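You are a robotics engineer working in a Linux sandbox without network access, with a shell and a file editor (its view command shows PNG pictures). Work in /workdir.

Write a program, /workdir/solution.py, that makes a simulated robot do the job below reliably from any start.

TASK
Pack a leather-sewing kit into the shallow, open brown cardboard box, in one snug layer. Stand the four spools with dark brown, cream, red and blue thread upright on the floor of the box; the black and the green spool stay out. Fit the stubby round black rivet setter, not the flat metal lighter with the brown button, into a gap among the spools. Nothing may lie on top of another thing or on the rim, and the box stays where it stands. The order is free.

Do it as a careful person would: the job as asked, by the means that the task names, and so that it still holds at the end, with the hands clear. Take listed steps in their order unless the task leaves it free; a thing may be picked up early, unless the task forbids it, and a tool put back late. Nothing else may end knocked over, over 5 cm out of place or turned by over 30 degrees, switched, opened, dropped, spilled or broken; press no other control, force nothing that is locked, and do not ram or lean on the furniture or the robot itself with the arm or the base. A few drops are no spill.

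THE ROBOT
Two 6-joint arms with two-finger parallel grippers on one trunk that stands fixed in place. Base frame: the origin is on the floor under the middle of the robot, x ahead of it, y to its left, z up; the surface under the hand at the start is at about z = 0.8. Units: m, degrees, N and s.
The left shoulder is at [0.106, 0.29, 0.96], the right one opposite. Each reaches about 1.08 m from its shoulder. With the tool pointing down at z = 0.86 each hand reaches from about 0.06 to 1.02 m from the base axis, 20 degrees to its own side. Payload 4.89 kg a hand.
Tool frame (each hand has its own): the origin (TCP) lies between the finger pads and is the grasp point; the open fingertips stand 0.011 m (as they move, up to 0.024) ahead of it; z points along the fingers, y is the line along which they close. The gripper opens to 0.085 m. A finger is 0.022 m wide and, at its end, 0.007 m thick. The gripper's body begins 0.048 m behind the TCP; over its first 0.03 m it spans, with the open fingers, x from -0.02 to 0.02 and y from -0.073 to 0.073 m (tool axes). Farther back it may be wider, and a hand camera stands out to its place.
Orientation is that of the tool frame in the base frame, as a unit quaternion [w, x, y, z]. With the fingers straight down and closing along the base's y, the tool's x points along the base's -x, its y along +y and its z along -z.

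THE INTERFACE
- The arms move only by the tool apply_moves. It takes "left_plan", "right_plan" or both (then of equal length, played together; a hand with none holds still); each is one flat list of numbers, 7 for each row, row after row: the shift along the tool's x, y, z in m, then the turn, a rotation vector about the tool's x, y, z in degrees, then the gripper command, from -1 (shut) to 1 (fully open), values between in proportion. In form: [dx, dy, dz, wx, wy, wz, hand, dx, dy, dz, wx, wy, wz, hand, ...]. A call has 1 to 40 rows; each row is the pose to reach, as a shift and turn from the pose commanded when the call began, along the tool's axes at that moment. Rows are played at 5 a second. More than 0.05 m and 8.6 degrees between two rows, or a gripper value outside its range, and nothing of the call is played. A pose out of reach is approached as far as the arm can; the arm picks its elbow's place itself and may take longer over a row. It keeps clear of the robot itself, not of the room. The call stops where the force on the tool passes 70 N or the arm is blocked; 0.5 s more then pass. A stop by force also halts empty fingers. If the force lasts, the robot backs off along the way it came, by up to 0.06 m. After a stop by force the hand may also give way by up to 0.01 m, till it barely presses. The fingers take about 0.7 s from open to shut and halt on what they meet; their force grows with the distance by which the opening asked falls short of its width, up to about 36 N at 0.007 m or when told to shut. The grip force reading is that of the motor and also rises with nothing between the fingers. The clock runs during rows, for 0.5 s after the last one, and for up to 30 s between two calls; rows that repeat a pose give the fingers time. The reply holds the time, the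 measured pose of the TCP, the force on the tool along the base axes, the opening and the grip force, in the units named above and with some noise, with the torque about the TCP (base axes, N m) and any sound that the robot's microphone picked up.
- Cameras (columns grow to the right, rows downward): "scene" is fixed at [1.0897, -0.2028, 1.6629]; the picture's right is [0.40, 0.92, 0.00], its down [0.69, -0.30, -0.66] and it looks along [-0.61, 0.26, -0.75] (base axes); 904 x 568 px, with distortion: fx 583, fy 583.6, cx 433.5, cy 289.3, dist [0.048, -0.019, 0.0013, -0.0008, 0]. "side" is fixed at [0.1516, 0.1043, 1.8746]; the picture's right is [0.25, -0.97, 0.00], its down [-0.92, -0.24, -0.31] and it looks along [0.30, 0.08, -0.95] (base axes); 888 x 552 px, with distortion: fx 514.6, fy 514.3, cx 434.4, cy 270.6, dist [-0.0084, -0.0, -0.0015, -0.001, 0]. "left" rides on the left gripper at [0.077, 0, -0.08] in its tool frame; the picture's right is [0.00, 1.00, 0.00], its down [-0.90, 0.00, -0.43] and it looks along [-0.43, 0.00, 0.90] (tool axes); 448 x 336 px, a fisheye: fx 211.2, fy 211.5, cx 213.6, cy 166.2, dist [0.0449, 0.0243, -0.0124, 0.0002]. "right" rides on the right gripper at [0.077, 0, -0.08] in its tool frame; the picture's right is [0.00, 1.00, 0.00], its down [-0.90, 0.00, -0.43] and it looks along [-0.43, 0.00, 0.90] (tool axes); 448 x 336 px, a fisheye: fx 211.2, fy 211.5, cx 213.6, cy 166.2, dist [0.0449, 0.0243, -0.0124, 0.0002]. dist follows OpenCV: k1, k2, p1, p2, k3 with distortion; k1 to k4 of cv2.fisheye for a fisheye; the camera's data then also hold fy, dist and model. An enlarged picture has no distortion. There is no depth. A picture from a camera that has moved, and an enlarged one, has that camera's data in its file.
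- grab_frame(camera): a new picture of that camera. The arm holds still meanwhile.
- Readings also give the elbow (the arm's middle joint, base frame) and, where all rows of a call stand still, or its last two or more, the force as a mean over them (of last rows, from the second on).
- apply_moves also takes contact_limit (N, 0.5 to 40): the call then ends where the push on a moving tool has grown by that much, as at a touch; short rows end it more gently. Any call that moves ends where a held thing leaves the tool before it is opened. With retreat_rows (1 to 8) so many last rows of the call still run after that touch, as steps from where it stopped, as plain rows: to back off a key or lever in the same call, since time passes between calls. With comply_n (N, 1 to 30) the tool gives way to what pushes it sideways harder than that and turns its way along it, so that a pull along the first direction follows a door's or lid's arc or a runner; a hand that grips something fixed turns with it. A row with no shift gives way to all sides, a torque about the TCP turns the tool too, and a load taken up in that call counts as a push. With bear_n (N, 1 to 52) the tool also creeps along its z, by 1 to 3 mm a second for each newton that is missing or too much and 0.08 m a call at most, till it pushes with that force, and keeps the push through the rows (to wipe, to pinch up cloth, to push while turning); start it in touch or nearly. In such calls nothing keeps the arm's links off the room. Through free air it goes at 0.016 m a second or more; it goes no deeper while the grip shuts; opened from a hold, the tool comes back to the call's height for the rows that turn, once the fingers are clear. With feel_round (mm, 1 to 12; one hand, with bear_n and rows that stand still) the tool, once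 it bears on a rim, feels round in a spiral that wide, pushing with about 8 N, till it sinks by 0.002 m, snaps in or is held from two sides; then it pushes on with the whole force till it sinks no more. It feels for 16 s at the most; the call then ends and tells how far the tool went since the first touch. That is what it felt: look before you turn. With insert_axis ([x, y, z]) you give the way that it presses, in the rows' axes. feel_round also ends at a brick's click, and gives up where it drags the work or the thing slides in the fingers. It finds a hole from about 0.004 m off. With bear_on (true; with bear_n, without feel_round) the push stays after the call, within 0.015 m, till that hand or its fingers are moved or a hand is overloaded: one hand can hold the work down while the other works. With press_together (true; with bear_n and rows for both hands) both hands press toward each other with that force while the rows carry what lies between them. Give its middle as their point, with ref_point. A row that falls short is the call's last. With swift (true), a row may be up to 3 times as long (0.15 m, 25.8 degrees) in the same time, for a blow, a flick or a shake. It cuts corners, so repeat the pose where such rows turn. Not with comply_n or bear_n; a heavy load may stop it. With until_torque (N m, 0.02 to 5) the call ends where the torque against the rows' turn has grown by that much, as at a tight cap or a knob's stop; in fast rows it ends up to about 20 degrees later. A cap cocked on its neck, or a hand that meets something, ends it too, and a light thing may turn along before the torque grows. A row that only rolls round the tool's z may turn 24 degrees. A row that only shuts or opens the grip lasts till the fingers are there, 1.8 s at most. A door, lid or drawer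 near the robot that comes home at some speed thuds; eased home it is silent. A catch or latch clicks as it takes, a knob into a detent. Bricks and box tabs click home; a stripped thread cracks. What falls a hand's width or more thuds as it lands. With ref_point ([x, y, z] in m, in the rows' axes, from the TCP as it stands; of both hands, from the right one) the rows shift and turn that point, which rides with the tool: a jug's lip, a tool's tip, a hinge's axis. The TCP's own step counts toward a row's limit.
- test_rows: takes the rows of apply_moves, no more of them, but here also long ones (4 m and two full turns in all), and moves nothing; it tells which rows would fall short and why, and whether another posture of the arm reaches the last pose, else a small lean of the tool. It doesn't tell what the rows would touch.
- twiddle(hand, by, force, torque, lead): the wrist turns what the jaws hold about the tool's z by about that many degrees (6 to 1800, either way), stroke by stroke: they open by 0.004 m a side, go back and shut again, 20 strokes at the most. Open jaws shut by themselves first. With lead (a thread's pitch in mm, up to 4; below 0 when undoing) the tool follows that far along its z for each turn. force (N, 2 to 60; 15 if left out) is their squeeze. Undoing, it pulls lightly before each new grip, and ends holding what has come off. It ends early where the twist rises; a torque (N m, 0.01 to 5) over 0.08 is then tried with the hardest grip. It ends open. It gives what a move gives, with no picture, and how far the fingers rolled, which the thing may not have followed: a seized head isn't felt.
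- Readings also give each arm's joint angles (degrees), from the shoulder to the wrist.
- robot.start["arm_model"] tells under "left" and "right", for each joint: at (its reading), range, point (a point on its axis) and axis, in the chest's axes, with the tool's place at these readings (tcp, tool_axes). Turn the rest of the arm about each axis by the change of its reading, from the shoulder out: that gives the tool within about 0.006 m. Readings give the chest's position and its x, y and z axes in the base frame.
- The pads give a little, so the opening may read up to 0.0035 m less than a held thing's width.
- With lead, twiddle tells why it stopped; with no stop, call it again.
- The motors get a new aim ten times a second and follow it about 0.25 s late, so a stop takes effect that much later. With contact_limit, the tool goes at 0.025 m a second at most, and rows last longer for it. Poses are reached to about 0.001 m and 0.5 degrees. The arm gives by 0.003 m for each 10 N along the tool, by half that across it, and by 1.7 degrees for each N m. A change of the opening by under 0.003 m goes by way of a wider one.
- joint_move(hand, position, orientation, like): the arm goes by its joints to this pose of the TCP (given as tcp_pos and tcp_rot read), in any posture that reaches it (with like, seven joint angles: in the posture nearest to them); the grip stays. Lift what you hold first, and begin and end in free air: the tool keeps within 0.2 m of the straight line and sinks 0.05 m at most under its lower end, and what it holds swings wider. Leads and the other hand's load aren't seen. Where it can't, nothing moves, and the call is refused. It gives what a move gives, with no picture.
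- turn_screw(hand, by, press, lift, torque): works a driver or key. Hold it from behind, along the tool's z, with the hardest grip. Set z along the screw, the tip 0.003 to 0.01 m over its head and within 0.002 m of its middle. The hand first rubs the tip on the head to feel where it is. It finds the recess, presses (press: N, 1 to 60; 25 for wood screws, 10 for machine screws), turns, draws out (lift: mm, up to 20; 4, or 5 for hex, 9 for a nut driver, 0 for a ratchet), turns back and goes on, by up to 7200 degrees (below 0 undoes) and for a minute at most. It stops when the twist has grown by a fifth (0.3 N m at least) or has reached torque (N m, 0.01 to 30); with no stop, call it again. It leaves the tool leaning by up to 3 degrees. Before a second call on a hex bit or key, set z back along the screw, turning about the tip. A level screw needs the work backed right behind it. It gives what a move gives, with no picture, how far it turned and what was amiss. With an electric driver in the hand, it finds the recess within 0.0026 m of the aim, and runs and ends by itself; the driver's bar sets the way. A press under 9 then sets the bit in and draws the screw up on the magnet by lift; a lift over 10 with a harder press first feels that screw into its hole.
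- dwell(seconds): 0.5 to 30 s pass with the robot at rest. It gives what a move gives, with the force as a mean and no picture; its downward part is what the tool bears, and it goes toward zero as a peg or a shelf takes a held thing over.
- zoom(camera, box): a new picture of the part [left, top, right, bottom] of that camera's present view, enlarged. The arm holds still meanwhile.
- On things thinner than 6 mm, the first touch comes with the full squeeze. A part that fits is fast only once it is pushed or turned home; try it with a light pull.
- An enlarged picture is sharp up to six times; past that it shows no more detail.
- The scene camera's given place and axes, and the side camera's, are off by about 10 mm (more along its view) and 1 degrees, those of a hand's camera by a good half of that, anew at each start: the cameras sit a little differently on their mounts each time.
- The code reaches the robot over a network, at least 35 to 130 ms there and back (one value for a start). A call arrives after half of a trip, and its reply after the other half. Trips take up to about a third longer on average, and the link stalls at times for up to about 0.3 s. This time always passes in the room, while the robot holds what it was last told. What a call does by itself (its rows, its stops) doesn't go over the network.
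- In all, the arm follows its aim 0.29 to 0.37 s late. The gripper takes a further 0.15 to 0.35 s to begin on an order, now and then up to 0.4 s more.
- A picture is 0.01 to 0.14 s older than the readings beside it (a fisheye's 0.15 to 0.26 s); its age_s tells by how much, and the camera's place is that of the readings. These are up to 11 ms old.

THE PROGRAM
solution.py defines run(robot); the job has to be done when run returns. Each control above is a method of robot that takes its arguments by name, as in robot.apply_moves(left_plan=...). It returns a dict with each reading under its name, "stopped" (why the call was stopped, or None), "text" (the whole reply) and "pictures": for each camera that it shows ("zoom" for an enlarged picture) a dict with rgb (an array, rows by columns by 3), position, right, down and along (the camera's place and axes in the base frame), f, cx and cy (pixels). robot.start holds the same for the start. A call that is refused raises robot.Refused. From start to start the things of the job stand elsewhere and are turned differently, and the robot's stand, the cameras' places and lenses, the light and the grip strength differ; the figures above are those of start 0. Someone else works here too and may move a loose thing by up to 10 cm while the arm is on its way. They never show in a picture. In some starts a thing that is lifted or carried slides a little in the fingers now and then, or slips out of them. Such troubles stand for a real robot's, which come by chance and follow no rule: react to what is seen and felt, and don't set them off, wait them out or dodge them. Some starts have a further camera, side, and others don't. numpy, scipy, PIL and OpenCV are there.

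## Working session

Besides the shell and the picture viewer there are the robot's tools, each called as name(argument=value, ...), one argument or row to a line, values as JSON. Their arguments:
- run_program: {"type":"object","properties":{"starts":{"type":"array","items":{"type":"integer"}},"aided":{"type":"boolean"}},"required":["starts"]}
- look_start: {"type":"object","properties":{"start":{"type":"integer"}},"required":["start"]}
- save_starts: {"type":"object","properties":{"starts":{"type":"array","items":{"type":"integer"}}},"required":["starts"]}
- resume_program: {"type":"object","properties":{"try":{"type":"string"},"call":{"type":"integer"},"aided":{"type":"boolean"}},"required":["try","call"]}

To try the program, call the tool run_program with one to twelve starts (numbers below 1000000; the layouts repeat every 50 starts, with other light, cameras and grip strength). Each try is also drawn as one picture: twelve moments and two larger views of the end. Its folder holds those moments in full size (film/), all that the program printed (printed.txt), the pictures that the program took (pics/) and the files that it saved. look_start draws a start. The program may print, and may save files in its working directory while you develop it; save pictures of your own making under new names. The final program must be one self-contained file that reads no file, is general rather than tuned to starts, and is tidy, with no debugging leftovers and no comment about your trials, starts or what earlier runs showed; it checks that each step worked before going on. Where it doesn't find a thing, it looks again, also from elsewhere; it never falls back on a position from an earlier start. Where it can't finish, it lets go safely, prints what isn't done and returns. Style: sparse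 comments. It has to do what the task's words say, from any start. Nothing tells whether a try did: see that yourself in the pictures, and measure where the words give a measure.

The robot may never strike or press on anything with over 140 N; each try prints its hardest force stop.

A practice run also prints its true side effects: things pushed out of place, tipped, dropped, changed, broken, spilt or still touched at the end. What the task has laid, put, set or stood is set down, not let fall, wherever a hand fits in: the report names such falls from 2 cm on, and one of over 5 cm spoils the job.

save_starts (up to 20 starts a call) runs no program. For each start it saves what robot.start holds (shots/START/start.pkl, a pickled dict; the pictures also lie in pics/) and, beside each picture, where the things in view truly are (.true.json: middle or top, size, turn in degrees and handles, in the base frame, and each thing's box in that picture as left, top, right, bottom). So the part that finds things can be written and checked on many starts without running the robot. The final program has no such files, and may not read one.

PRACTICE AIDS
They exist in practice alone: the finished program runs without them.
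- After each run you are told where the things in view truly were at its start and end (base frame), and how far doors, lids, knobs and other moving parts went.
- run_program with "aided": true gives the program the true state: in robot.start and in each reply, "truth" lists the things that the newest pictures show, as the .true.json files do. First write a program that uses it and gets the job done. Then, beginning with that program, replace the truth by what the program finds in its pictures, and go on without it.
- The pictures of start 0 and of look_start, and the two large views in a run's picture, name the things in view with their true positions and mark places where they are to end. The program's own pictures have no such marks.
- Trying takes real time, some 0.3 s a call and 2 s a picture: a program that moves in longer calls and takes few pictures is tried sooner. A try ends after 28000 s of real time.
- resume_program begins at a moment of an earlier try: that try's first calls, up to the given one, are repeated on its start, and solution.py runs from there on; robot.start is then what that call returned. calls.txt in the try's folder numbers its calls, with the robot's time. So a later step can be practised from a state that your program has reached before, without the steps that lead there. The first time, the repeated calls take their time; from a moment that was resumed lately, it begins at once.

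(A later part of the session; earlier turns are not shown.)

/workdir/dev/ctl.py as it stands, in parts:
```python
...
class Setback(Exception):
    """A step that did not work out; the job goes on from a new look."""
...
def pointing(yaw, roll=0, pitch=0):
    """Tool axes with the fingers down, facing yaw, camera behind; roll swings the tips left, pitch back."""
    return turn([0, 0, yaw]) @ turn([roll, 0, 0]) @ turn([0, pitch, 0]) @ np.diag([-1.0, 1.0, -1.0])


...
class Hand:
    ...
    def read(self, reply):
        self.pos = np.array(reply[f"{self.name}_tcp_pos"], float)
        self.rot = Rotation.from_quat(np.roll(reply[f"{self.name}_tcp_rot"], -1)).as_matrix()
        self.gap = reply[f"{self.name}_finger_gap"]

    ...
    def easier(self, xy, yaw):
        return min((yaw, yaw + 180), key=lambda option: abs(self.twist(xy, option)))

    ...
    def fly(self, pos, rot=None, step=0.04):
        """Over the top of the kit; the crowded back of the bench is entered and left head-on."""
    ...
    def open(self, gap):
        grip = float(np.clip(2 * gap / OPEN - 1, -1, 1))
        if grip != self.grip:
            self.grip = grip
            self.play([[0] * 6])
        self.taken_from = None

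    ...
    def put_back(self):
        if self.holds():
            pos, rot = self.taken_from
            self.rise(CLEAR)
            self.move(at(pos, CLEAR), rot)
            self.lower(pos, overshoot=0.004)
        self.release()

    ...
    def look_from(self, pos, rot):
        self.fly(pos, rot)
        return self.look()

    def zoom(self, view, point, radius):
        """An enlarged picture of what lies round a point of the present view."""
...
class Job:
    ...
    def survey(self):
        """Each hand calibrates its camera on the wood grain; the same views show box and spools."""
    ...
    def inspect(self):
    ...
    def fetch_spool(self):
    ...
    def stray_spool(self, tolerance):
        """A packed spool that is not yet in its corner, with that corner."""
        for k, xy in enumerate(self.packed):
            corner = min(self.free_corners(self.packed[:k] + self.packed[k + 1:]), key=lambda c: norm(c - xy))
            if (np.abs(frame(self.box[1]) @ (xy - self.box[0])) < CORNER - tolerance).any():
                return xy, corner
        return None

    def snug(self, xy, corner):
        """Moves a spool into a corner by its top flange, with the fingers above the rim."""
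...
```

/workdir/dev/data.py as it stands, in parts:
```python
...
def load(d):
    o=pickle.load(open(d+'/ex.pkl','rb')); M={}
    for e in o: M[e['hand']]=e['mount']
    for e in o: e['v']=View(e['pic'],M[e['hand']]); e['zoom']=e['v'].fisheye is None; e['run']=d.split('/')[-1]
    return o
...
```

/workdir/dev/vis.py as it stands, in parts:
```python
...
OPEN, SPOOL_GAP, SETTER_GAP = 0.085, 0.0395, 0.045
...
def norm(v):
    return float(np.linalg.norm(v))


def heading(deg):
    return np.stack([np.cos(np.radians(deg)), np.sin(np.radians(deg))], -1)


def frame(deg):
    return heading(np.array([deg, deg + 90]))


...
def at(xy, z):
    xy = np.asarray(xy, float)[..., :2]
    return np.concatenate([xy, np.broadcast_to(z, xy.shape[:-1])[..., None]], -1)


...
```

```bash
cd /workdir && for d in runs/009_* runs/010_*; do echo "$d $(grep -B1 'open<grasp<fetch_setter' $d/log.txt | cut -d' ' -f5-7,9,11-20 | cut -c1-100 | tr '\n' '|')"; done; python3 - <<'EOF'
import pickle
o=pickle.load(open('runs/010_start17/ex.pkl','rb'))
e=[e for e in o if e['n']==198][0]
for t in e['truth']: print(t)
EOF
grep -n "" runs/010_start12/log.txt | sed -n 158,172p | cut -c1-170
```

```text
runs/009_start1 [0.8526, 0.0874, 0.8311] 0.0557 [-0.4, -0.1, -0.4]  rivet [-1, -1, 21] tilt90 |[0.8525, 0.0874, 0.831] 0.0441 [-1.1, 1.2, 0.2]  rivet [-1, 0, 21] tilt90 |
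runs/009_start2 [0.8544, 0.0848, 0.8313] 0.0559 [-0.2, -0.1, -0.1]  rivet [2, -2, 21] tilt90 |[0.8543, 0.0848, 0.8314] 0.0443 [0.3, 0.0, -1.0]  rivet [2, 0, 22] tilt90 |
runs/010_start10 [0.8526, 0.1386, 0.831] 0.0563 [1.4, -1.4, -0.7]  rivet [-2, -1, 21] tilt90 |[0.8526, 0.1388, 0.831] 0.0445 [0.2, -0.4, -1.1]  rivet [-2, 0, 21] tilt90 |
runs/010_start11 [0.803, 0.1359, 0.8311] 0.0563 [0.4, -0.6, -0.8]  rivet [1, -1, 21] tilt90 |[0.803, 0.1354, 0.831] 0.0443 [0.4, -0.6, -0.1]  rivet [1, 0, 21] tilt90 |
runs/010_start12 [0.9031, 0.0869, 0.8308] 0.0562 [0.3, -0.2, -0.2]  rivet [0, -1, 21] tilt90 |[0.9031, 0.0871, 0.8309] 0.0444 [-0.1, -0.2, 0.2]  rivet [0, 0, 21] tilt90 |
runs/010_start13 [0.8538, 0.0852, 0.8317] 0.0562 [0.0, 0.3, -0.1]  rivet [2, -2, 22] tilt90 |[0.8537, 0.0852, 0.8318] 0.0445 [0.8, 0.3, 0.1]  rivet [2, -1, 22] tilt90 |
runs/010_start14 [0.8021, 0.0875, 0.8316] 0.0564 [0.4, 0.3, 0.5]  rivet [-1, 0, 22] tilt90 |[0.8018, 0.0875, 0.8317] 0.0445 [-0.5, -0.7, 2.2]  rivet [-1, 0, 22] tilt91 |
runs/010_start15 [0.8529, 0.0878, 0.83] 0.0563 [-0.3, -0.3, -0.5]  rivet [-1, -1, 20] tilt90 |[0.8527, 0.0873, 0.8304] 0.0444 [-1.0, -0.4, 0.2]  rivet [0, 0, 21] tilt90 |
runs/010_start16 [0.9036, 0.0871, 0.8311] 0.056 [-0.2, -0.3, -0.4]  rivet [0, -2, 21] tilt90 |[0.9035, 0.0871, 0.831] 0.0446 [0.6, -0.1, -0.6]  rivet [0, 0, 21] tilt90 |
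runs/010_start17 [0.9019, 0.0872, 0.8322] 0.0563 [0.2, -0.3, -0.7]  rivet [0, 0, 22] tilt90 |[0.9026, 0.0867, 0.8369] 0.0244 [-0.9, -0.6, 8.1]  rivet [-1, 8, 28] tilt99 |[0.9025, 0.0867, 0.837] 0.0557 [0.0, -0.2, -0.2]  rivet [-1, 7, 28] tilt90 |--|[0.9109, 0.0874, 0.8316] 0.0563 [0.3, -0.7, 0.6]  rivet [-1, 0, 22] tilt90 |[0.911, 0.0875, 0.8316] 0.0443 [1.1, -0.3, 0.6]  rivet [-1, 0, 22] tilt90 |
runs/010_start18 [0.8041, 0.1361, 0.8305] 0.0561 [-1.9, -0.4, -0.1]  rivet [1, -2, 20] tilt90 |[0.804, 0.136, 0.8308] 0.0445 [-0.6, 0.5, -0.2]  rivet [1, 0, 21] tilt90 |
runs/010_start5 [0.8048, 0.0858, 0.8289] 0.0561 [0.3, 0.2, 0.9]  rivet [1, -2, 19] tilt90 |[0.8053, 0.0859, 0.8304] 0.0444 [0.3, 0.4, 2.5]  rivet [2, 0, 21] tilt90 |
runs/010_start8 [0.8524, 0.036, 0.8316] 0.0563 [-0.6, -0.1, -0.1]  rivet [1, 0, 22] tilt90 |[0.8524, 0.036, 0.8317] 0.0445 [1.6, -0.7, -0.2]  rivet [1, 0, 22] tilt91 |
runs/010_start9 [0.8031, 0.0867, 0.8312] 0.0558 [0.0, -0.2, -0.5]  rivet [0, -1, 21] tilt90 |[0.8031, 0.0868, 0.8314] 0.0448 [0.2, -0.3, -0.1]  rivet [0, 0, 22] tilt90 |
{'name': 'thread spool', 'centre': [0.499, -0.158, 0.827], 'size': [0.041, 0.041, 0.047], 'yaw': -75.0, 'tilt': 0, 'foot_top_z': [0.804, 0.851]}
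{'name': 'gift box', 'top': [0.549, -0.164, 0.804], 'size': [0.114, 0.119], 'yaw': 126.0}
{'name': 'thread spool', 'centre': [0.539, -0.214, 0.827], 'size': [0.041, 0.041, 0.047], 'yaw': 45.0, 'tilt': 0, 'foot_top_z': [0.804, 0.851]}
{'name': 'thread spool', 'centre': [0.56, -0.112, 0.827], 'size': [0.041, 0.041, 0.047], 'yaw': 12.0, 'tilt': 0, 'foot_top_z': [0.804, 0.851]}
{'name': 'thread spool', 'centre': [0.599, -0.17, 0.827], 'size': [0.041, 0.041, 0.047], 'yaw': -62.0, 'tilt': 0, 'foot_top_z': [0.804, 0.851]}
{'name': 'rivet setter', 'centre': [0.905, 0.087, 0.81], 'size': [0.02, 0.02, 0.044], 'yaw': -85.0, 'tilt': 90, 'foot_top_z': [0.798, 0.821]}
{'name': 'mini lighter', 'centre': [0.919, 0.072, 0.806], 'size': [0.015, 0.041, 0.013], 'yaw': -75.0, 'tilt': 0, 'foot_top_z': [0.8, 0.813]}
{'name': 'lighter button', 'centre': [0.934, 0.083, 0.806], 'handles': [[0.938, 0.084, 0.806]], 'moves': 'slides', 'axis': [-0.97, -0.25, 0.0], 'now': -0.0, 'shut_open': [0.0, 0.003]}
{'name': 'leather panel', 'centre': [0.875, -0.13, 0.801], 'size': [0.11, 0.075, 0.003], 'yaw': -98.0, 'tilt': 0, 'foot_top_z': [0.8, 0.803]}
{'name': 'harness needle', 'centre': [0.964, 0.226, 0.83], 'size': [0.054, 0.001, 0.001], 'yaw': 2.0, 'tilt': 0, 'foot_top_z': [0.83, 0.831]}
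{'name': 'dye cup', 'centre': [1.075, -0.12, 0.823], 'size': [0.068, 0.066, 0.046], 'yaw': -90.0, 'tilt': 0, 'foot_top_z': [0.8, 0.846]}
{'name': 'wool dauber', 'centre': [0.752, -0.044, 0.807], 'size': [0.022, 0.022, 0.125], 'yaw': 120.0, 'tilt': 95, 'foot_top_z': [0.789, 0.824]}
{'name': 'clamp knob', 'centre': [0.81, 0.253, 0.88], 'handles': [[0.81, 0.248, 0.88]], 'moves': 'turns', 'axis': [0.06, -1.0, 0.0], 'pivot': [0.81, 0.249, 0.88], 'now': 0.0, 'shut_open': [-660.0, 1800.0]}
{'name': 'moving jaw', 'centre': [0.859, 0.272, 0.935], 'moves': 'slides', 'axis': [0.06, -1.0, 0.0], 'now': 0.0, 'shut_open': [-0.006, 0.015]}
{'name': 'wool dauber', 'centre': [0.737, -0.093, 0.807], 'size': [0.022, 0.022, 0.125], 'yaw': 112.0, 'tilt': 95, 'foot_top_z': [0.789, 0.824]}
{'name': 'thread spool', 'centre': [1.16, -0.06, 0.823], 'size': [0.041, 0.041, 0.047], 'yaw': 10.0, 'tilt': 0, 'foot_top_z': [0.8, 0.847]}
158:157 231.6 l fly<look_from<find_box<inspect [0.488, 0.0985, 0.9688] gap 0.0854 F [-0.2, 0.2, -1.3]  
159:158 231.6 grab_frame look<look_from<find_box<inspect
160:159 231.6 zoom zoom<find_box<inspect
161:160 234.8 l fly<look_from<tour<next_spool<fetch_spool [0.4186, 0.1009, 1.0614] gap 0.0854 F [-0.4, 0.7, -0.4]  
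162:161 234.8 grab_frame look<look_from<tour<next_spool<fetch_spool
163:162 236.6 l open<next_spool<fetch_spool [0.4187, 0.101, 1.0612] gap 0.0652 F [-0.2, 0.9, -0.2]  
164:163 239.2 l fly<look_from<next_spool<fetch_spool [0.541, 0.3839, 0.9205] gap 0.0652 F [0.5, 1.0, 0.2]  
165:164 239.2 grab_frame look<look_from<next_spool<fetch_spool
166:165 239.2 zoom zoom<next_spool<fetch_spool
167:166 240.8 l settle<fetch_spool [0.5404, 0.3825, 0.885] gap 0.0652 F [0.4, 0.8, -0.1]  
168:167 243.4 l lower<fetch_spool [0.5412, 0.3841, 0.8401] gap 0.0652 F [0.5, -0.6, 0.7]  thread[-1, -1, 17] tilt0 
169:168 245.5 l open<grasp<fetch_spool [0.5411, 0.3841, 0.8403] gap 0.0381 F [-0.3, 0.1, 0.0]  thread[-1, 0, 16] tilt0 
170:169 247.1 l rise<fetch_spool [0.5416, 0.3847, 0.9138] gap 0.0381 F [-0.5, -0.2, -1.0]  thread[-1, 0, 17] tilt0 
171:170 249.8 l fly<carry<fetch_spool [0.4411, 0.1186, 0.9176] gap 0.0381 F [0.7, 0.7, -1.4]  thread[-1, 0, 17] tilt0 
172:171 250.8 l settle<carry<fetch_spool [0.4399, 0.1184, 0.9147] gap 0.0381 F [-0.2, -1.2, -0.5]  thread[-1, 1, 17] tilt0 
```

```bash
cd /workdir/dev && cat > drop.py <<'EOF'


def _drop_run(robot):
    rng = np.random.default_rng(int(abs(robot.start['left_tcp_pos'][0]) * 1e6) % 100000)
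    job = Job(robot); job.survey()
    npack = int(rng.integers(0, 4))
    def dropping(pos, rot):
        h = job.hand; d = pos - h.pos; L = norm(d)
        back = rng.uniform(0.025, 0.11)
        if L > back + 0.1: h.fly(pos - d / L * (back + 0.1), rot)
        else: h.fly(pos - d / L * (back + 0.1), rot)
        step = h.rot.T @ (d / L) * 0.025; g = 2 * (h.gap + 0.006) / OPEN - 1
        plan = []
        for k in range(1, 8): plan += [*map(float, step * k), 0, 0, 0, -1 if k < 2 else g]
        h.read(robot.apply_moves(**{h.name + '_plan': plan})); h.grip = g; h.taken_from = None
        raise Setback('dropped %.3f' % back)
    k = 0
    for _ in range(12):
        try:
            job.inspect()
            if k <= npack and job.carry is not dropping:
                s = job.stray_spool(0.004)
                if s: job.snug(*s); continue
            if k == 4: break
            if k == npack: job.carry = dropping
            k += 1
            if len(job.packed) == 4 or not job.loose: break
            job.fetch_spool()
        except Setback as e:
            job.hand.put_back(); h = job.hand; h.open(OPEN)
            xy = job.box[0]; f = h.easier(xy, rng.uniform(0, 360))
            v = h.look_from(at(xy + 0.047 * heading(f), 1.06), pointing(f))
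            for t in robot.log[-1]['truth']:
                if t['name'] == 'thread spool' and t['centre'][0] < 0.9 and (t['tilt'] > 2 or t['centre'][2] > 0.83):
                    c = np.array(t['centre']); print('   ', e, 'uv', np.round(frame(job.box[1]) @ (c[:2] - xy) * 1000), c[2], t['tilt'])
                    f = h.easier(c, rng.uniform(0, 360))
                    h.zoom(h.look_from(at(c[:2] + 0.06 * heading(f), 0.97), pointing(f)), c, 0.06)
        except Missing as e:
            print(e); break
    print('npack', npack)
_run = _drop_run
EOF
cat vis.py ctl.py hook.py drop.py > ../solution.py
```

```text
(no output)
```

run_program(
  starts=[50,51,53,54,56,57,58,59,60,61],
  aided=true,
)

```text
start 50: the program ran to its end; ended at 212 s after 142 calls; force stops 0; side effects: spool was dropped, not set down; thread spool was let fall 7 cm into its place; picture: runs/011_start50/film.png
truly, at the start (base frame, m): thread spool middle [0.456, 0.272, 0.823], turned -148.0 degrees; gift box top [0.552, 0.141, 0.804], turned 104.0 degrees; thread spool middle [0.462, 0.545, 0.823], turned 5.0 degrees; thread spool middle [0.393, -0.122, 0.823], turned 115.0 degrees; thread spool middle [0.339, 0.096, 0.823], turned 14.0 degrees; rivet setter middle [0.855, 0.087, 0.81], turned -85.0 degrees; wool dauber middle [0.687, -0.093, 0.807], turned 112.0 degrees; wool dauber middle [0.702, -0.044, 0.807], turned 120.0 degrees; sanding block middle [0.655, -0.22, 0.815], turned -85.0 degrees; gift box middle [0.552, 0.141, 0.82], turned 104.0 degrees; leather panel middle [0.825, -0.13, 0.801], turned -98.0 degrees; edge slicker middle [0.688, -0.37, 0.812], turned -8.0 degrees; glue brush middle [0.63, 0.7, 0.805], turned -86.0 degrees; leather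 coaster middle [0.775, -0.3, 0.802], turned -30.0 degrees; clamp knob middle [0.76, 0.253, 0.88], turned to 0.0 degrees (shut -660.0, open 1800.0); moving jaw middle [0.809, 0.272, 0.935], slid to 0.0 (shut -0.006, open 0.015)
truly, at the end (base frame, m): thread spool middle [0.596, 0.116, 0.827], turned -147.0 degrees; gift box top [0.552, 0.14, 0.804], turned 104.0 degrees; thread spool middle [0.462, 0.545, 0.823], turned 5.0 degrees; thread spool middle [0.579, 0.182, 0.827], turned 106.0 degrees; thread spool middle [0.436, 0.101, 0.823], turned 59.0 degrees; rivet setter middle [0.855, 0.087, 0.81], turned -85.0 degrees; gift box middle [0.552, 0.14, 0.82], turned 104.0 degrees; wool dauber middle [0.702, -0.044, 0.807], turned 120.0 degrees; wool dauber middle [0.687, -0.093, 0.807], turned 112.0 degrees; clamp knob middle [0.76, 0.253, 0.88], turned to 0.0 degrees (shut -660.0, open 1800.0); moving jaw middle [0.809, 0.272, 0.935], slid to 0.0 (shut -0.006, open 0.015); mini lighter middle [0.869, 0.072, 0.806], turned -75.0 degrees; lighter button middle [0.884, 0.083, 0.806], slid to -0.0 (shut 0.0, open 0.003); sanding block middle [0.655, -0.22, 0.815], turned -85.0 degrees; leather panel middle [0.825, -0.13, 0.801], turned -98.0 degrees; hard felt block middle [0.68, -0.54, 0.809], turned -70.0 degrees
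truly, parts that move: clamp knob turns from -660 (shut) to 1800 (open) degrees: 0 at the start, 0 to 0 on the way, 0 at the end; moving jaw slides from -6 (shut) to 15 (open) mm: 0 at the start, 0 to 0 on the way, 0 at the end; lighter button slides from 0 (shut) to 3 (open) mm: -0 at the start, -0 to -0 on the way, -0 at the end
142 npack 2
t 211.9 real 177

start 51: the program ran to its end; ended at 227 s after 154 calls; force stops 0; side effects: spool was dropped, not set down; thread spool was let fall 6 cm into its place; picture: runs/011_start51/film.png
truly, at the start (base frame, m): thread spool middle [0.432, 0.253, 0.823], turned 95.0 degrees; gift box top [0.562, 0.117, 0.804], turned 165.0 degrees; thread spool middle [0.372, 0.016, 0.823], turned -171.0 degrees; thread spool middle [0.357, -0.276, 0.823], turned -108.0 degrees; thread spool middle [0.526, -0.394, 0.823], turned 101.0 degrees; rivet setter middle [0.855, 0.087, 0.81], turned -85.0 degrees; clamp knob middle [0.76, 0.253, 0.88], turned to 0.0 degrees (shut -660.0, open 1800.0); moving jaw middle [0.809, 0.272, 0.935], slid to 0.0 (shut -0.006, open 0.015); edge slicker middle [0.688, -0.37, 0.812], turned -8.0 degrees; sanding block middle [0.655, -0.22, 0.815], turned -85.0 degrees; leather coaster middle [0.775, -0.3, 0.802], turned -30.0 degrees; unstitched key pouch middle [0.905, 0.297, 1.06], turned -87.0 degrees; gift box middle [0.562, 0.117, 0.82], turned 165.0 degrees; leather coaster middle [0.87, -0.37, 0.802], turned -60.0 degrees; hard felt block middle [0.68, -0.54, 0.809], turned -70.0 degrees; leather coaster middle [0.885, -0.26, 0.802], turned -90.0 degrees
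truly, at the end (base frame, m): thread spool middle [0.584, 0.073, 0.827], turned 95.0 degrees; gift box top [0.561, 0.117, 0.804], turned 165.0 degrees; thread spool middle [0.407, 0.034, 0.823], turned -168.0 degrees; thread spool middle [0.603, 0.143, 0.827], turned 72.0 degrees; thread spool middle [0.536, 0.162, 0.827], turned 99.0 degrees; rivet setter middle [0.855, 0.087, 0.81], turned -85.0 degrees; gift box middle [0.561, 0.117, 0.82], turned 165.0 degrees; wool dauber middle [0.702, -0.044, 0.807], turned 120.0 degrees; wool dauber middle [0.687, -0.093, 0.807], turned 112.0 degrees; clamp knob middle [0.76, 0.253, 0.88], turned to 0.0 degrees (shut -660.0, open 1800.0); moving jaw middle [0.809, 0.272, 0.935], slid to 0.0 (shut -0.006, open 0.015); sanding block middle [0.655, -0.22, 0.815], turned -85.0 degrees; mini lighter middle [0.869, 0.072, 0.806], turned -75.0 degrees; leather panel middle [0.825, -0.13, 0.801], turned -98.0 degrees; hard felt block middle [0.68, -0.54, 0.809], turned -70.0 degrees; harness needle middle [0.914, 0.226, 0.83], turned 2.0 degrees
truly, parts that move: clamp knob turns from -660 (shut) to 1800 (open) degrees: 0 at the start, 0 to 0 on the way, 0 at the end; moving jaw slides from -6 (shut) to 15 (open) mm: 0 at the start, 0 to 0 on the way, 0 at the end; lighter button slides from 0 (shut) to 3 (open) mm: -0 at the start, -0 to -0 on the way, -0 at the end
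154 npack 3
t 226.5 real 214

start 53: the program ran to its end; ended at 219 s after 142 calls; force stops 0; side effects: spool tipped; spool was dropped, not set down; thread spool was let fall 6 cm into its place; thread spool was let fall 4 cm into its place; picture: runs/011_start53/film.png
truly, at the start (base frame, m): thread spool middle [0.444, 0.217, 0.823], turned 106.0 degrees; gift box top [0.377, -0.067, 0.804], turned -109.0 degrees; thread spool middle [0.398, 0.29, 0.823], turned 126.0 degrees; thread spool middle [0.325, -0.209, 0.823], turned 107.0 degrees; thread spool middle [0.344, -0.357, 0.823], turned 81.0 degrees; rivet setter middle [0.805, 0.087, 0.81], turned -85.0 degrees; moving jaw middle [0.759, 0.273, 0.935], slid to 0.0 (shut -0.006, open 0.015); clamp knob middle [0.71, 0.253, 0.88], turned to 0.0 degrees (shut -660.0, open 1800.0); unstitched key pouch middle [0.855, 0.297, 1.06], turned -87.0 degrees; waxed thread middle [0.897, 0.307, 0.928]; sanding block middle [0.605, -0.22, 0.815], turned -85.0 degrees; edge slicker middle [0.638, -0.37, 0.812], turned -8.0 degrees; harness needle middle [0.864, 0.227, 0.83], turned 2.0 degrees; granite slab middle [0.869, 0.331, 0.815], turned -89.0 degrees; leather coaster middle [0.725, -0.3, 0.802], turned -30.0 degrees; wool dauber middle [0.637, -0.093, 0.807], turned 112.0 degrees
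truly, at the end (base frame, m): thread spool middle [0.408, 0.053, 0.823], turned 102.0 degrees; gift box top [0.376, -0.067, 0.804], turned -109.0 degrees; thread spool middle [0.384, 0.011, 0.852], turned 139.0 degrees; thread spool middle [0.423, -0.046, 0.827], turned 106.0 degrees; thread spool middle [0.351, -0.021, 0.827], turned 82.0 degrees; rivet setter middle [0.805, 0.087, 0.81], turned -85.0 degrees; gift box middle [0.376, -0.067, 0.82], turned -109.0 degrees; wool dauber middle [0.637, -0.093, 0.807], turned 112.0 degrees; wool dauber middle [0.652, -0.044, 0.807], turned 120.0 degrees; sanding block middle [0.605, -0.22, 0.815], turned -85.0 degrees; hard felt block middle [0.63, -0.54, 0.809], turned -70.0 degrees; edge slicker middle [0.638, -0.37, 0.812], turned -8.0 degrees; edge burnisher plug middle [0.755, -0.597, 0.9], turned -180.0 degrees
truly, parts that move: moving jaw slides from -6 (shut) to 15 (open) mm: 0 at the start, 0 to 0 on the way, 0 at the end; clamp knob turns from -660 (shut) to 1800 (open) degrees: 0 at the start, 0 to 0 on the way, 0 at the end; lighter button slides from 0 (shut) to 3 (open) mm: -0 at the start, -0 to -0 on the way, -0 at the end
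136     dropped 0.037 uv [75. 18.] 0.852 46
142 npack 2
t 218.8 real 198

start 54: the program ran to its end; ended at 181 s after 126 calls; force stops 0; side effects: spool was dropped, not set down; spool was dropped, not set down; spool was dropped, not set down; thread spool was let fall 7 cm into its place; thread spool was let fall 7 cm into its place; thread spool was let fall 7 cm into its place; picture: runs/011_start54/film.png
truly, at the start (base frame, m): thread spool middle [0.443, 0.357, 0.823], turned 75.0 degrees; gift box top [0.451, -0.154, 0.804], turned -81.0 degrees; thread spool middle [0.516, 0.099, 0.823], turned 0.0 degrees; thread spool middle [0.448, -0.27, 0.823], turned 112.0 degrees; thread spool middle [0.494, -0.546, 0.823], turned -75.0 degrees; rivet setter middle [0.805, 0.137, 0.81], turned -85.0 degrees; clamp knob middle [0.71, 0.303, 0.88], turned to 0.0 degrees (shut -660.0, open 1800.0); moving jaw middle [0.759, 0.322, 0.935], slid to 0.0 (shut -0.006, open 0.015); edge burnisher plug middle [0.755, -0.547, 0.9], turned 180.0 degrees; unstitched key pouch middle [0.856, 0.347, 1.06], turned -87.0 degrees; edge slicker middle [0.638, -0.32, 0.812], turned -8.0 degrees; hard felt block middle [0.63, -0.49, 0.809], turned -70.0 degrees; wax tin lid middle [0.83, -0.44, 0.818], turned -90.0 degrees; wax tin middle [0.83, -0.44, 0.81], turned -90.0 degrees; leather coaster middle [0.725, -0.25, 0.802], turned -30.0 degrees; leather coaster middle [0.82, -0.32, 0.802], turned -60.0 degrees
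truly, at the end (base frame, m): thread spool middle [0.443, -0.029, 0.823], turned 79.0 degrees; gift box top [0.452, -0.153, 0.804], turned -81.0 degrees; thread spool middle [0.478, -0.047, 0.823], turned -5.0 degrees; thread spool middle [0.484, -0.113, 0.827], turned 126.0 degrees; thread spool middle [0.461, -0.303, 0.823], turned -73.0 degrees; rivet setter middle [0.805, 0.137, 0.81], turned -85.0 degrees; gift box middle [0.452, -0.153, 0.82], turned -81.0 degrees; sanding block middle [0.605, -0.17, 0.815], turned -85.0 degrees; edge slicker middle [0.638, -0.32, 0.812], turned -8.0 degrees; wool dauber middle [0.637, -0.043, 0.807], turned 112.0 degrees; wool dauber middle [0.652, 0.006, 0.807], turned 120.0 degrees; leather coaster middle [0.725, -0.25, 0.802], turned -30.0 degrees; hard felt block middle [0.63, -0.49, 0.809], turned -70.0 degrees; leather panel middle [0.775, -0.08, 0.801], turned -98.0 degrees; edge burnisher plug middle [0.755, -0.547, 0.9], turned 180.0 degrees; leather coaster middle [0.835, -0.21, 0.802], turned -90.0 degrees
truly, parts that move: clamp knob turns from -660 (shut) to 1800 (open) degrees: 0 at the start, 0 to 0 on the way, 0 at the end; moving jaw slides from -6 (shut) to 15 (open) mm: 0 at the start, 0 to 0 on the way, 0 at the end; lighter button slides from 0 (shut) to 3 (open) mm: -0 at the start, -0 to -0 on the way, -0 at the end
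126 npack 1
t 180.9 real 175

start 56: the program ran to its end; ended at 229 s after 161 calls; force stops 0; side effects: spool was dropped, not set down; thread spool was let fall 7 cm into its place; picture: runs/011_start56/film.png
truly, at the start (base frame, m): thread spool middle [0.377, 0.288, 0.823], turned 19.0 degrees; gift box top [0.475, -0.011, 0.804], turned 154.0 degrees; thread spool middle [0.559, 0.193, 0.823], turned 139.0 degrees; thread spool middle [0.379, -0.136, 0.823], turned 79.0 degrees; thread spool middle [0.421, -0.431, 0.823], turned -118.0 degrees; rivet setter middle [0.855, 0.087, 0.81], turned -85.0 degrees; sanding block middle [0.655, -0.22, 0.815], turned -85.0 degrees; wool dauber middle [0.687, -0.093, 0.807], turned 112.0 degrees; clamp knob middle [0.76, 0.253, 0.88], turned to 0.0 degrees (shut -660.0, open 1800.0); moving jaw middle [0.809, 0.273, 0.935], slid to 0.0 (shut -0.006, open 0.015); gift box middle [0.475, -0.011, 0.82], turned 154.0 degrees; wool dauber middle [0.702, -0.044, 0.807], turned 120.0 degrees; edge slicker middle [0.688, -0.37, 0.812], turned -8.0 degrees; unstitched key pouch middle [0.905, 0.297, 1.06], turned -87.0 degrees; leather coaster middle [0.775, -0.3, 0.802], turned -30.0 degrees; leather panel middle [0.825, -0.13, 0.801], turned -98.0 degrees
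truly, at the end (base frame, m): thread spool middle [0.418, 0.132, 0.823], turned 19.0 degrees; gift box top [0.475, -0.01, 0.804], turned 154.0 degrees; thread spool middle [0.49, -0.058, 0.827], turned 138.0 degrees; thread spool middle [0.46, 0.039, 0.827], turned 85.0 degrees; thread spool middle [0.523, 0.008, 0.827], turned 62.0 degrees; rivet setter middle [0.855, 0.087, 0.81], turned -85.0 degrees; gift box middle [0.475, -0.01, 0.82], turned 154.0 degrees; wool dauber middle [0.702, -0.044, 0.807], turned 120.0 degrees; wool dauber middle [0.687, -0.093, 0.807], turned 112.0 degrees; sanding block middle [0.655, -0.22, 0.815], turned -85.0 degrees; clamp knob middle [0.76, 0.253, 0.88], turned to 0.0 degrees (shut -660.0, open 1800.0); leather panel middle [0.825, -0.13, 0.801], turned -98.0 degrees; moving jaw middle [0.809, 0.273, 0.935], slid to 0.0 (shut -0.006, open 0.015); mini lighter middle [0.869, 0.073, 0.806], turned -75.0 degrees; hard felt block middle [0.68, -0.54, 0.809], turned -70.0 degrees; lighter button middle [0.884, 0.083, 0.806], slid to -0.0 (shut 0.0, open 0.003)
truly, parts that move: clamp knob turns from -660 (shut) to 1800 (open) degrees: 0 at the start, 0 to 0 on the way, 0 at the end; moving jaw slides from -6 (shut) to 15 (open) mm: 0 at the start, 0 to 0 on the way, 0 at the end; lighter button slides from 0 (shut) to 3 (open) mm: -0 at the start, -0 to -0 on the way, -0 at the end
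161 npack 3
t 229.3 real 214

start 57: the program ran to its end; ended at 195 s after 128 calls; force stops 0; side effects: spool tipped; spool was dropped, not set down; spool was dropped, not set down; thread spool was let fall 6 cm into its place; thread spool was let fall 8 cm into its place; picture: runs/011_start57/film.png
truly, at the start (base frame, m): thread spool middle [0.514, 0.119, 0.823], turned 125.0 degrees; gift box top [0.43, -0.067, 0.804], turned -97.0 degrees; thread spool middle [0.498, 0.281, 0.823], turned 10.0 degrees; thread spool middle [0.471, -0.333, 0.823], turned 156.0 degrees; thread spool middle [0.616, -0.319, 0.823], turned -29.0 degrees; rivet setter middle [0.905, 0.087, 0.81], turned -85.0 degrees; edge slicker middle [0.738, -0.37, 0.812], turned -8.0 degrees; sanding block middle [0.705, -0.22, 0.815], turned -85.0 degrees; leather coaster middle [0.825, -0.3, 0.802], turned -30.0 degrees; wool dauber middle [0.737, -0.093, 0.807], turned 112.0 degrees; hard felt block middle [0.73, -0.54, 0.809], turned -70.0 degrees; leather coaster middle [0.92, -0.37, 0.802], turned -60.0 degrees; clamp knob middle [0.81, 0.253, 0.88], turned to 0.0 degrees (shut -660.0, open 1800.0); edge burnisher plug middle [0.855, -0.597, 0.9], turned 180.0 degrees; leather coaster middle [0.935, -0.26, 0.802], turned -90.0 degrees; wool dauber middle [0.752, -0.044, 0.807], turned 120.0 degrees
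truly, at the end (base frame, m): thread spool middle [0.484, 0.066, 0.823], turned 124.0 degrees; gift box top [0.43, -0.067, 0.804], turned -97.0 degrees; thread spool middle [0.409, 0.033, 0.819], turned -65.0 degrees; thread spool middle [0.397, -0.028, 0.827], turned 153.0 degrees; thread spool middle [0.542, -0.291, 0.823], turned -24.0 degrees; rivet setter middle [0.905, 0.087, 0.81], turned -85.0 degrees; gift box middle [0.43, -0.067, 0.82], turned -97.0 degrees; wool dauber middle [0.737, -0.093, 0.807], turned 112.0 degrees; wool dauber middle [0.752, -0.044, 0.807], turned 120.0 degrees; sanding block middle [0.705, -0.22, 0.815], turned -85.0 degrees; edge slicker middle [0.738, -0.37, 0.812], turned -8.0 degrees; hard felt block middle [0.73, -0.54, 0.809], turned -70.0 degrees; leather coaster middle [0.825, -0.3, 0.802], turned -30.0 degrees; leather panel middle [0.875, -0.13, 0.801], turned -98.0 degrees
truly, parts that move: clamp knob turns from -660 (shut) to 1800 (open) degrees: 0 at the start, 0 to 0 on the way, 0 at the end; moving jaw slides from -6 (shut) to 15 (open) mm: 0 at the start, 0 to 0 on the way, 0 at the end; lighter button slides from 0 (shut) to 3 (open) mm: -0 at the start, -0 to -0 on the way, -0 at the end
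122     dropped 0.074 uv [95. 33.] 0.819 90
128 npack 1
t 194.4 real 180

start 58: the program ran to its end; ended at 190 s after 134 calls; force stops 0; side effects: spool tipped; spool was dropped, not set down; spool was dropped, not set down; thread spool was let fall 7 cm into its place; thread spool was let fall 8 cm into its place; picture: runs/011_start58/film.png
truly, at the start (base frame, m): thread spool middle [0.479, 0.162, 0.823], turned -174.0 degrees; gift box top [0.38, -0.149, 0.804], turned 180.0 degrees; thread spool middle [0.541, 0.053, 0.823], turned -79.0 degrees; thread spool middle [0.441, -0.33, 0.823], turned 130.0 degrees; thread spool middle [0.527, -0.28, 0.823], turned -163.0 degrees; rivet setter middle [0.855, 0.037, 0.81], turned -85.0 degrees; clamp knob middle [0.76, 0.203, 0.88], turned to 0.0 degrees (shut -660.0, open 1800.0); moving jaw middle [0.809, 0.222, 0.935], slid to 0.0 (shut -0.006, open 0.015); edge slicker middle [0.688, -0.42, 0.812], turned -8.0 degrees; sanding block middle [0.655, -0.27, 0.815], turned -85.0 degrees; leather coaster middle [0.775, -0.35, 0.802], turned -30.0 degrees; unstitched key pouch middle [0.905, 0.247, 1.06], turned -87.0 degrees; hard felt block middle [0.68, -0.59, 0.809], turned -70.0 degrees; harness needle middle [0.953, 0.232, 1.079], turned -82.0 degrees; wool dauber middle [0.687, -0.143, 0.807], turned 112.0 degrees; leather coaster middle [0.87, -0.42, 0.802], turned -60.0 degrees
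truly, at the end (base frame, m): thread spool middle [0.479, 0.162, 0.823], turned -174.0 degrees; gift box top [0.379, -0.15, 0.804], turned 179.0 degrees; thread spool middle [0.448, -0.067, 0.823], turned -73.0 degrees; thread spool middle [0.345, -0.112, 0.827], turned 129.0 degrees; thread spool middle [0.476, -0.168, 0.819], turned 92.0 degrees; rivet setter middle [0.855, 0.037, 0.81], turned -85.0 degrees; gift box middle [0.379, -0.15, 0.82], turned 179.0 degrees; wool dauber middle [0.687, -0.143, 0.807], turned 112.0 degrees; sanding block middle [0.655, -0.27, 0.815], turned -85.0 degrees; wool dauber middle [0.702, -0.094, 0.807], turned 120.0 degrees; edge slicker middle [0.688, -0.42, 0.812], turned -8.0 degrees; hard felt block middle [0.68, -0.59, 0.809], turned -70.0 degrees; leather coaster middle [0.775, -0.35, 0.802], turned -30.0 degrees; edge burnisher plug middle [0.805, -0.647, 0.9], turned 180.0 degrees
truly, parts that move: clamp knob turns from -660 (shut) to 1800 (open) degrees: 0 at the start, 0 to 0 on the way, 0 at the end; moving jaw slides from -6 (shut) to 15 (open) mm: 0 at the start, 0 to 0 on the way, 0 at the end; lighter button slides from 0 (shut) to 3 (open) mm: -0 at the start, -0 to -0 on the way, -0 at the end
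104     dropped 0.046 uv [ 97. -21.] 0.819 90
128     dropped 0.077 uv [ 97. -21.] 0.819 90
134 npack 1
t 189.7 real 181

start 59: the program ran to its end; ended at 192 s after 134 calls; force stops 0; side effects: spool tipped; spool tipped; spool was dropped, not set down; spool was dropped, not set down; spool was dropped, not set down; thread spool was let fall 7 cm into its place; picture: runs/011_start59/film.png
truly, at the start (base frame, m): thread spool middle [0.508, 0.097, 0.823], turned -31.0 degrees; gift box top [0.464, -0.154, 0.804], turned 146.0 degrees; thread spool middle [0.424, 0.141, 0.823], turned -146.0 degrees; thread spool middle [0.322, -0.173, 0.823], turned 146.0 degrees; thread spool middle [0.511, -0.512, 0.823], turned -135.0 degrees; rivet setter middle [0.805, 0.087, 0.81], turned -85.0 degrees; moving jaw middle [0.759, 0.273, 0.935], slid to 0.0 (shut -0.006, open 0.015); clamp knob middle [0.71, 0.253, 0.88], turned to 0.0 degrees (shut -660.0, open 1800.0); unstitched key pouch middle [0.855, 0.297, 1.06], turned -87.0 degrees; edge burnisher plug middle [0.755, -0.597, 0.9], turned -180.0 degrees; edge slicker middle [0.638, -0.37, 0.812], turned -8.0 degrees; hard felt block middle [0.63, -0.54, 0.809], turned -70.0 degrees; leather coaster middle [0.725, -0.3, 0.802], turned -30.0 degrees; waxed thread middle [0.897, 0.307, 0.928]; harness needle middle [0.864, 0.227, 0.83], turned 2.0 degrees; mini lighter middle [0.819, 0.073, 0.806], turned -75.0 degrees
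truly, at the end (base frame, m): thread spool middle [0.484, -0.064, 0.823], turned -29.0 degrees; gift box top [0.464, -0.154, 0.804], turned 146.0 degrees; thread spool middle [0.367, 0.182, 0.823], turned -144.0 degrees; thread spool middle [0.328, -0.156, 0.819], turned -112.0 degrees; thread spool middle [0.465, -0.288, 0.819], turned 168.0 degrees; rivet setter middle [0.805, 0.087, 0.81], turned -85.0 degrees; gift box middle [0.464, -0.154, 0.82], turned 146.0 degrees; wool dauber middle [0.637, -0.093, 0.807], turned 112.0 degrees; sanding block middle [0.605, -0.22, 0.815], turned -85.0 degrees; wool dauber middle [0.652, -0.044, 0.807], turned 120.0 degrees; edge slicker middle [0.638, -0.37, 0.812], turned -8.0 degrees; leather panel middle [0.775, -0.13, 0.801], turned -98.0 degrees; leather coaster middle [0.725, -0.3, 0.802], turned -30.0 degrees; hard felt block middle [0.63, -0.54, 0.809], turned -70.0 degrees; leather coaster middle [0.835, -0.26, 0.802], turned -90.0 degrees; edge burnisher plug middle [0.755, -0.597, 0.9], turned -180.0 degrees
truly, parts that move: moving jaw slides from -6 (shut) to 15 (open) mm: 0 at the start, 0 to 0 on the way, 0 at the end; clamp knob turns from -660 (shut) to 1800 (open) degrees: 0 at the start, 0 to 0 on the way, 0 at the end
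48     dropped 0.076 uv [111.  80.] 0.819 90
73     dropped 0.067 uv [112.  80.] 0.819 90
76     dropped 0.067 uv [-76. 111.] 0.819 90
100     dropped 0.060 uv [111.  80.] 0.819 90
103     dropped 0.060 uv [-76. 112.] 0.819 90
124     the grip missed uv [112.  79.] 0.819 90
128     the grip missed uv [-76. 110.] 0.819 90
134 npack 0
t 192.0 real 180

start 60: the program ran to its end; ended at 205 s after 145 calls; force stops 0; side effects: spool was dropped, not set down; thread spool was let fall 7 cm into its place; picture: runs/011_start60/film.png
truly, at the start (base frame, m): thread spool middle [0.512, 0.148, 0.823], turned 99.0 degrees; gift box top [0.422, 0.031, 0.804], turned -85.0 degrees; thread spool middle [0.574, 0.23, 0.823], turned 2.0 degrees; thread spool middle [0.536, -0.38, 0.823], turned 27.0 degrees; thread spool middle [0.344, -0.433, 0.823], turned -19.0 degrees; rivet setter middle [0.855, 0.137, 0.81], turned -85.0 degrees; clamp knob middle [0.76, 0.303, 0.88], turned to 0.0 degrees (shut -660.0, open 1800.0); moving jaw middle [0.809, 0.322, 0.935], slid to 0.0 (shut -0.006, open 0.015); edge slicker middle [0.688, -0.32, 0.812], turned -8.0 degrees; hard felt block middle [0.68, -0.49, 0.809], turned -70.0 degrees; sanding block middle [0.655, -0.17, 0.815], turned -85.0 degrees; unstitched key pouch middle [0.906, 0.347, 1.06], turned -87.0 degrees; wool dauber middle [0.702, 0.006, 0.807], turned 120.0 degrees; edge burnisher plug middle [0.805, -0.547, 0.9], turned 180.0 degrees; leather coaster middle [0.775, -0.25, 0.802], turned -30.0 degrees; harness needle middle [0.953, 0.332, 1.079], turned -82.0 degrees
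truly, at the end (base frame, m): thread spool middle [0.48, 0.188, 0.823], turned 99.0 degrees; gift box top [0.421, 0.031, 0.804], turned -85.0 degrees; thread spool middle [0.487, 0.115, 0.823], turned 2.0 degrees; thread spool middle [0.382, 0.061, 0.827], turned 29.0 degrees; thread spool middle [0.455, 0.069, 0.827], turned -20.0 degrees; rivet setter middle [0.855, 0.137, 0.81], turned -85.0 degrees; gift box middle [0.421, 0.031, 0.82], turned -85.0 degrees; wool dauber middle [0.687, -0.043, 0.807], turned 112.0 degrees; wool dauber middle [0.702, 0.006, 0.807], turned 120.0 degrees; sanding block middle [0.655, -0.17, 0.815], turned -85.0 degrees; hard felt block middle [0.68, -0.49, 0.809], turned -70.0 degrees; edge burnisher plug middle [0.805, -0.547, 0.9], turned 180.0 degrees; edge slicker middle [0.688, -0.32, 0.812], turned -8.0 degrees
truly, parts that move: clamp knob turns from -660 (shut) to 1800 (open) degrees: 0 at the start, 0 to 0 on the way, 0 at the end; moving jaw slides from -6 (shut) to 15 (open) mm: 0 at the start, 0 to 0 on the way, 0 at the end; lighter button slides from 0 (shut) to 3 (open) mm: -0 at the start, -0 to -0 on the way, -0 at the end
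145 npack 3
t 204.7 real 195

start 61: the program ran to its end; ended at 192 s after 127 calls; force stops 0; side effects: spool was dropped, not set down; spool was dropped, not set down; thread spool was let fall 6 cm into its place; thread spool was let fall 7 cm into its place; picture: runs/011_start61/film.png
truly, at the start (base frame, m): thread spool middle [0.314, 0.071, 0.823], turned 128.0 degrees; gift box top [0.483, -0.018, 0.804], turned 6.0 degrees; thread spool middle [0.517, 0.109, 0.823], turned 71.0 degrees; thread spool middle [0.304, -0.081, 0.823], turned 142.0 degrees; thread spool middle [0.315, -0.402, 0.823], turned 113.0 degrees; rivet setter middle [0.805, 0.137, 0.81], turned -85.0 degrees; clamp knob middle [0.71, 0.303, 0.88], turned to 0.0 degrees (shut -660.0, open 1800.0); moving jaw middle [0.759, 0.322, 0.935], slid to 0.0 (shut -0.006, open 0.015); sanding block middle [0.605, -0.17, 0.815], turned -85.0 degrees; edge slicker middle [0.638, -0.32, 0.812], turned -8.0 degrees; wool dauber middle [0.637, -0.043, 0.807], turned 112.0 degrees; gift box middle [0.483, -0.018, 0.82], turned 6.0 degrees; unstitched key pouch middle [0.856, 0.347, 1.06], turned -87.0 degrees; wool dauber middle [0.652, 0.006, 0.807], turned 120.0 degrees; leather coaster middle [0.725, -0.25, 0.802], turned -30.0 degrees; leather panel middle [0.775, -0.08, 0.801], turned -98.0 degrees
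truly, at the end (base frame, m): thread spool middle [0.314, 0.071, 0.823], turned 128.0 degrees; gift box top [0.484, -0.018, 0.804], turned 6.0 degrees; thread spool middle [0.513, 0.108, 0.823], turned 123.0 degrees; thread spool middle [0.514, 0.022, 0.827], turned 142.0 degrees; thread spool middle [0.425, -0.11, 0.823], turned 119.0 degrees; rivet setter middle [0.805, 0.137, 0.81], turned -85.0 degrees; gift box middle [0.484, -0.018, 0.82], turned 6.0 degrees; wool dauber middle [0.652, 0.006, 0.807], turned 120.0 degrees; wool dauber middle [0.637, -0.043, 0.807], turned 112.0 degrees; sanding block middle [0.605, -0.17, 0.815], turned -85.0 degrees; leather panel middle [0.775, -0.08, 0.801], turned -98.0 degrees; hard felt block middle [0.63, -0.49, 0.809], turned -70.0 degrees; clamp knob middle [0.71, 0.303, 0.88], turned to 0.0 degrees (shut -660.0, open 1800.0); mini lighter middle [0.819, 0.122, 0.806], turned -75.0 degrees; edge slicker middle [0.638, -0.32, 0.812], turned -8.0 degrees; leather coaster middle [0.725, -0.25, 0.802], turned -30.0 degrees
truly, parts that move: clamp knob turns from -660 (shut) to 1800 (open) degrees: 0 at the start, 0 to 0 on the way, 0 at the end; moving jaw slides from -6 (shut) to 15 (open) mm: 0 at the start, 0 to 0 on the way, 0 at the end; lighter button slides from 0 (shut) to 3 (open) mm: -0 at the start, -0 to -0 on the way, -0 at the end
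127 npack 1
t 191.6 real 162
```

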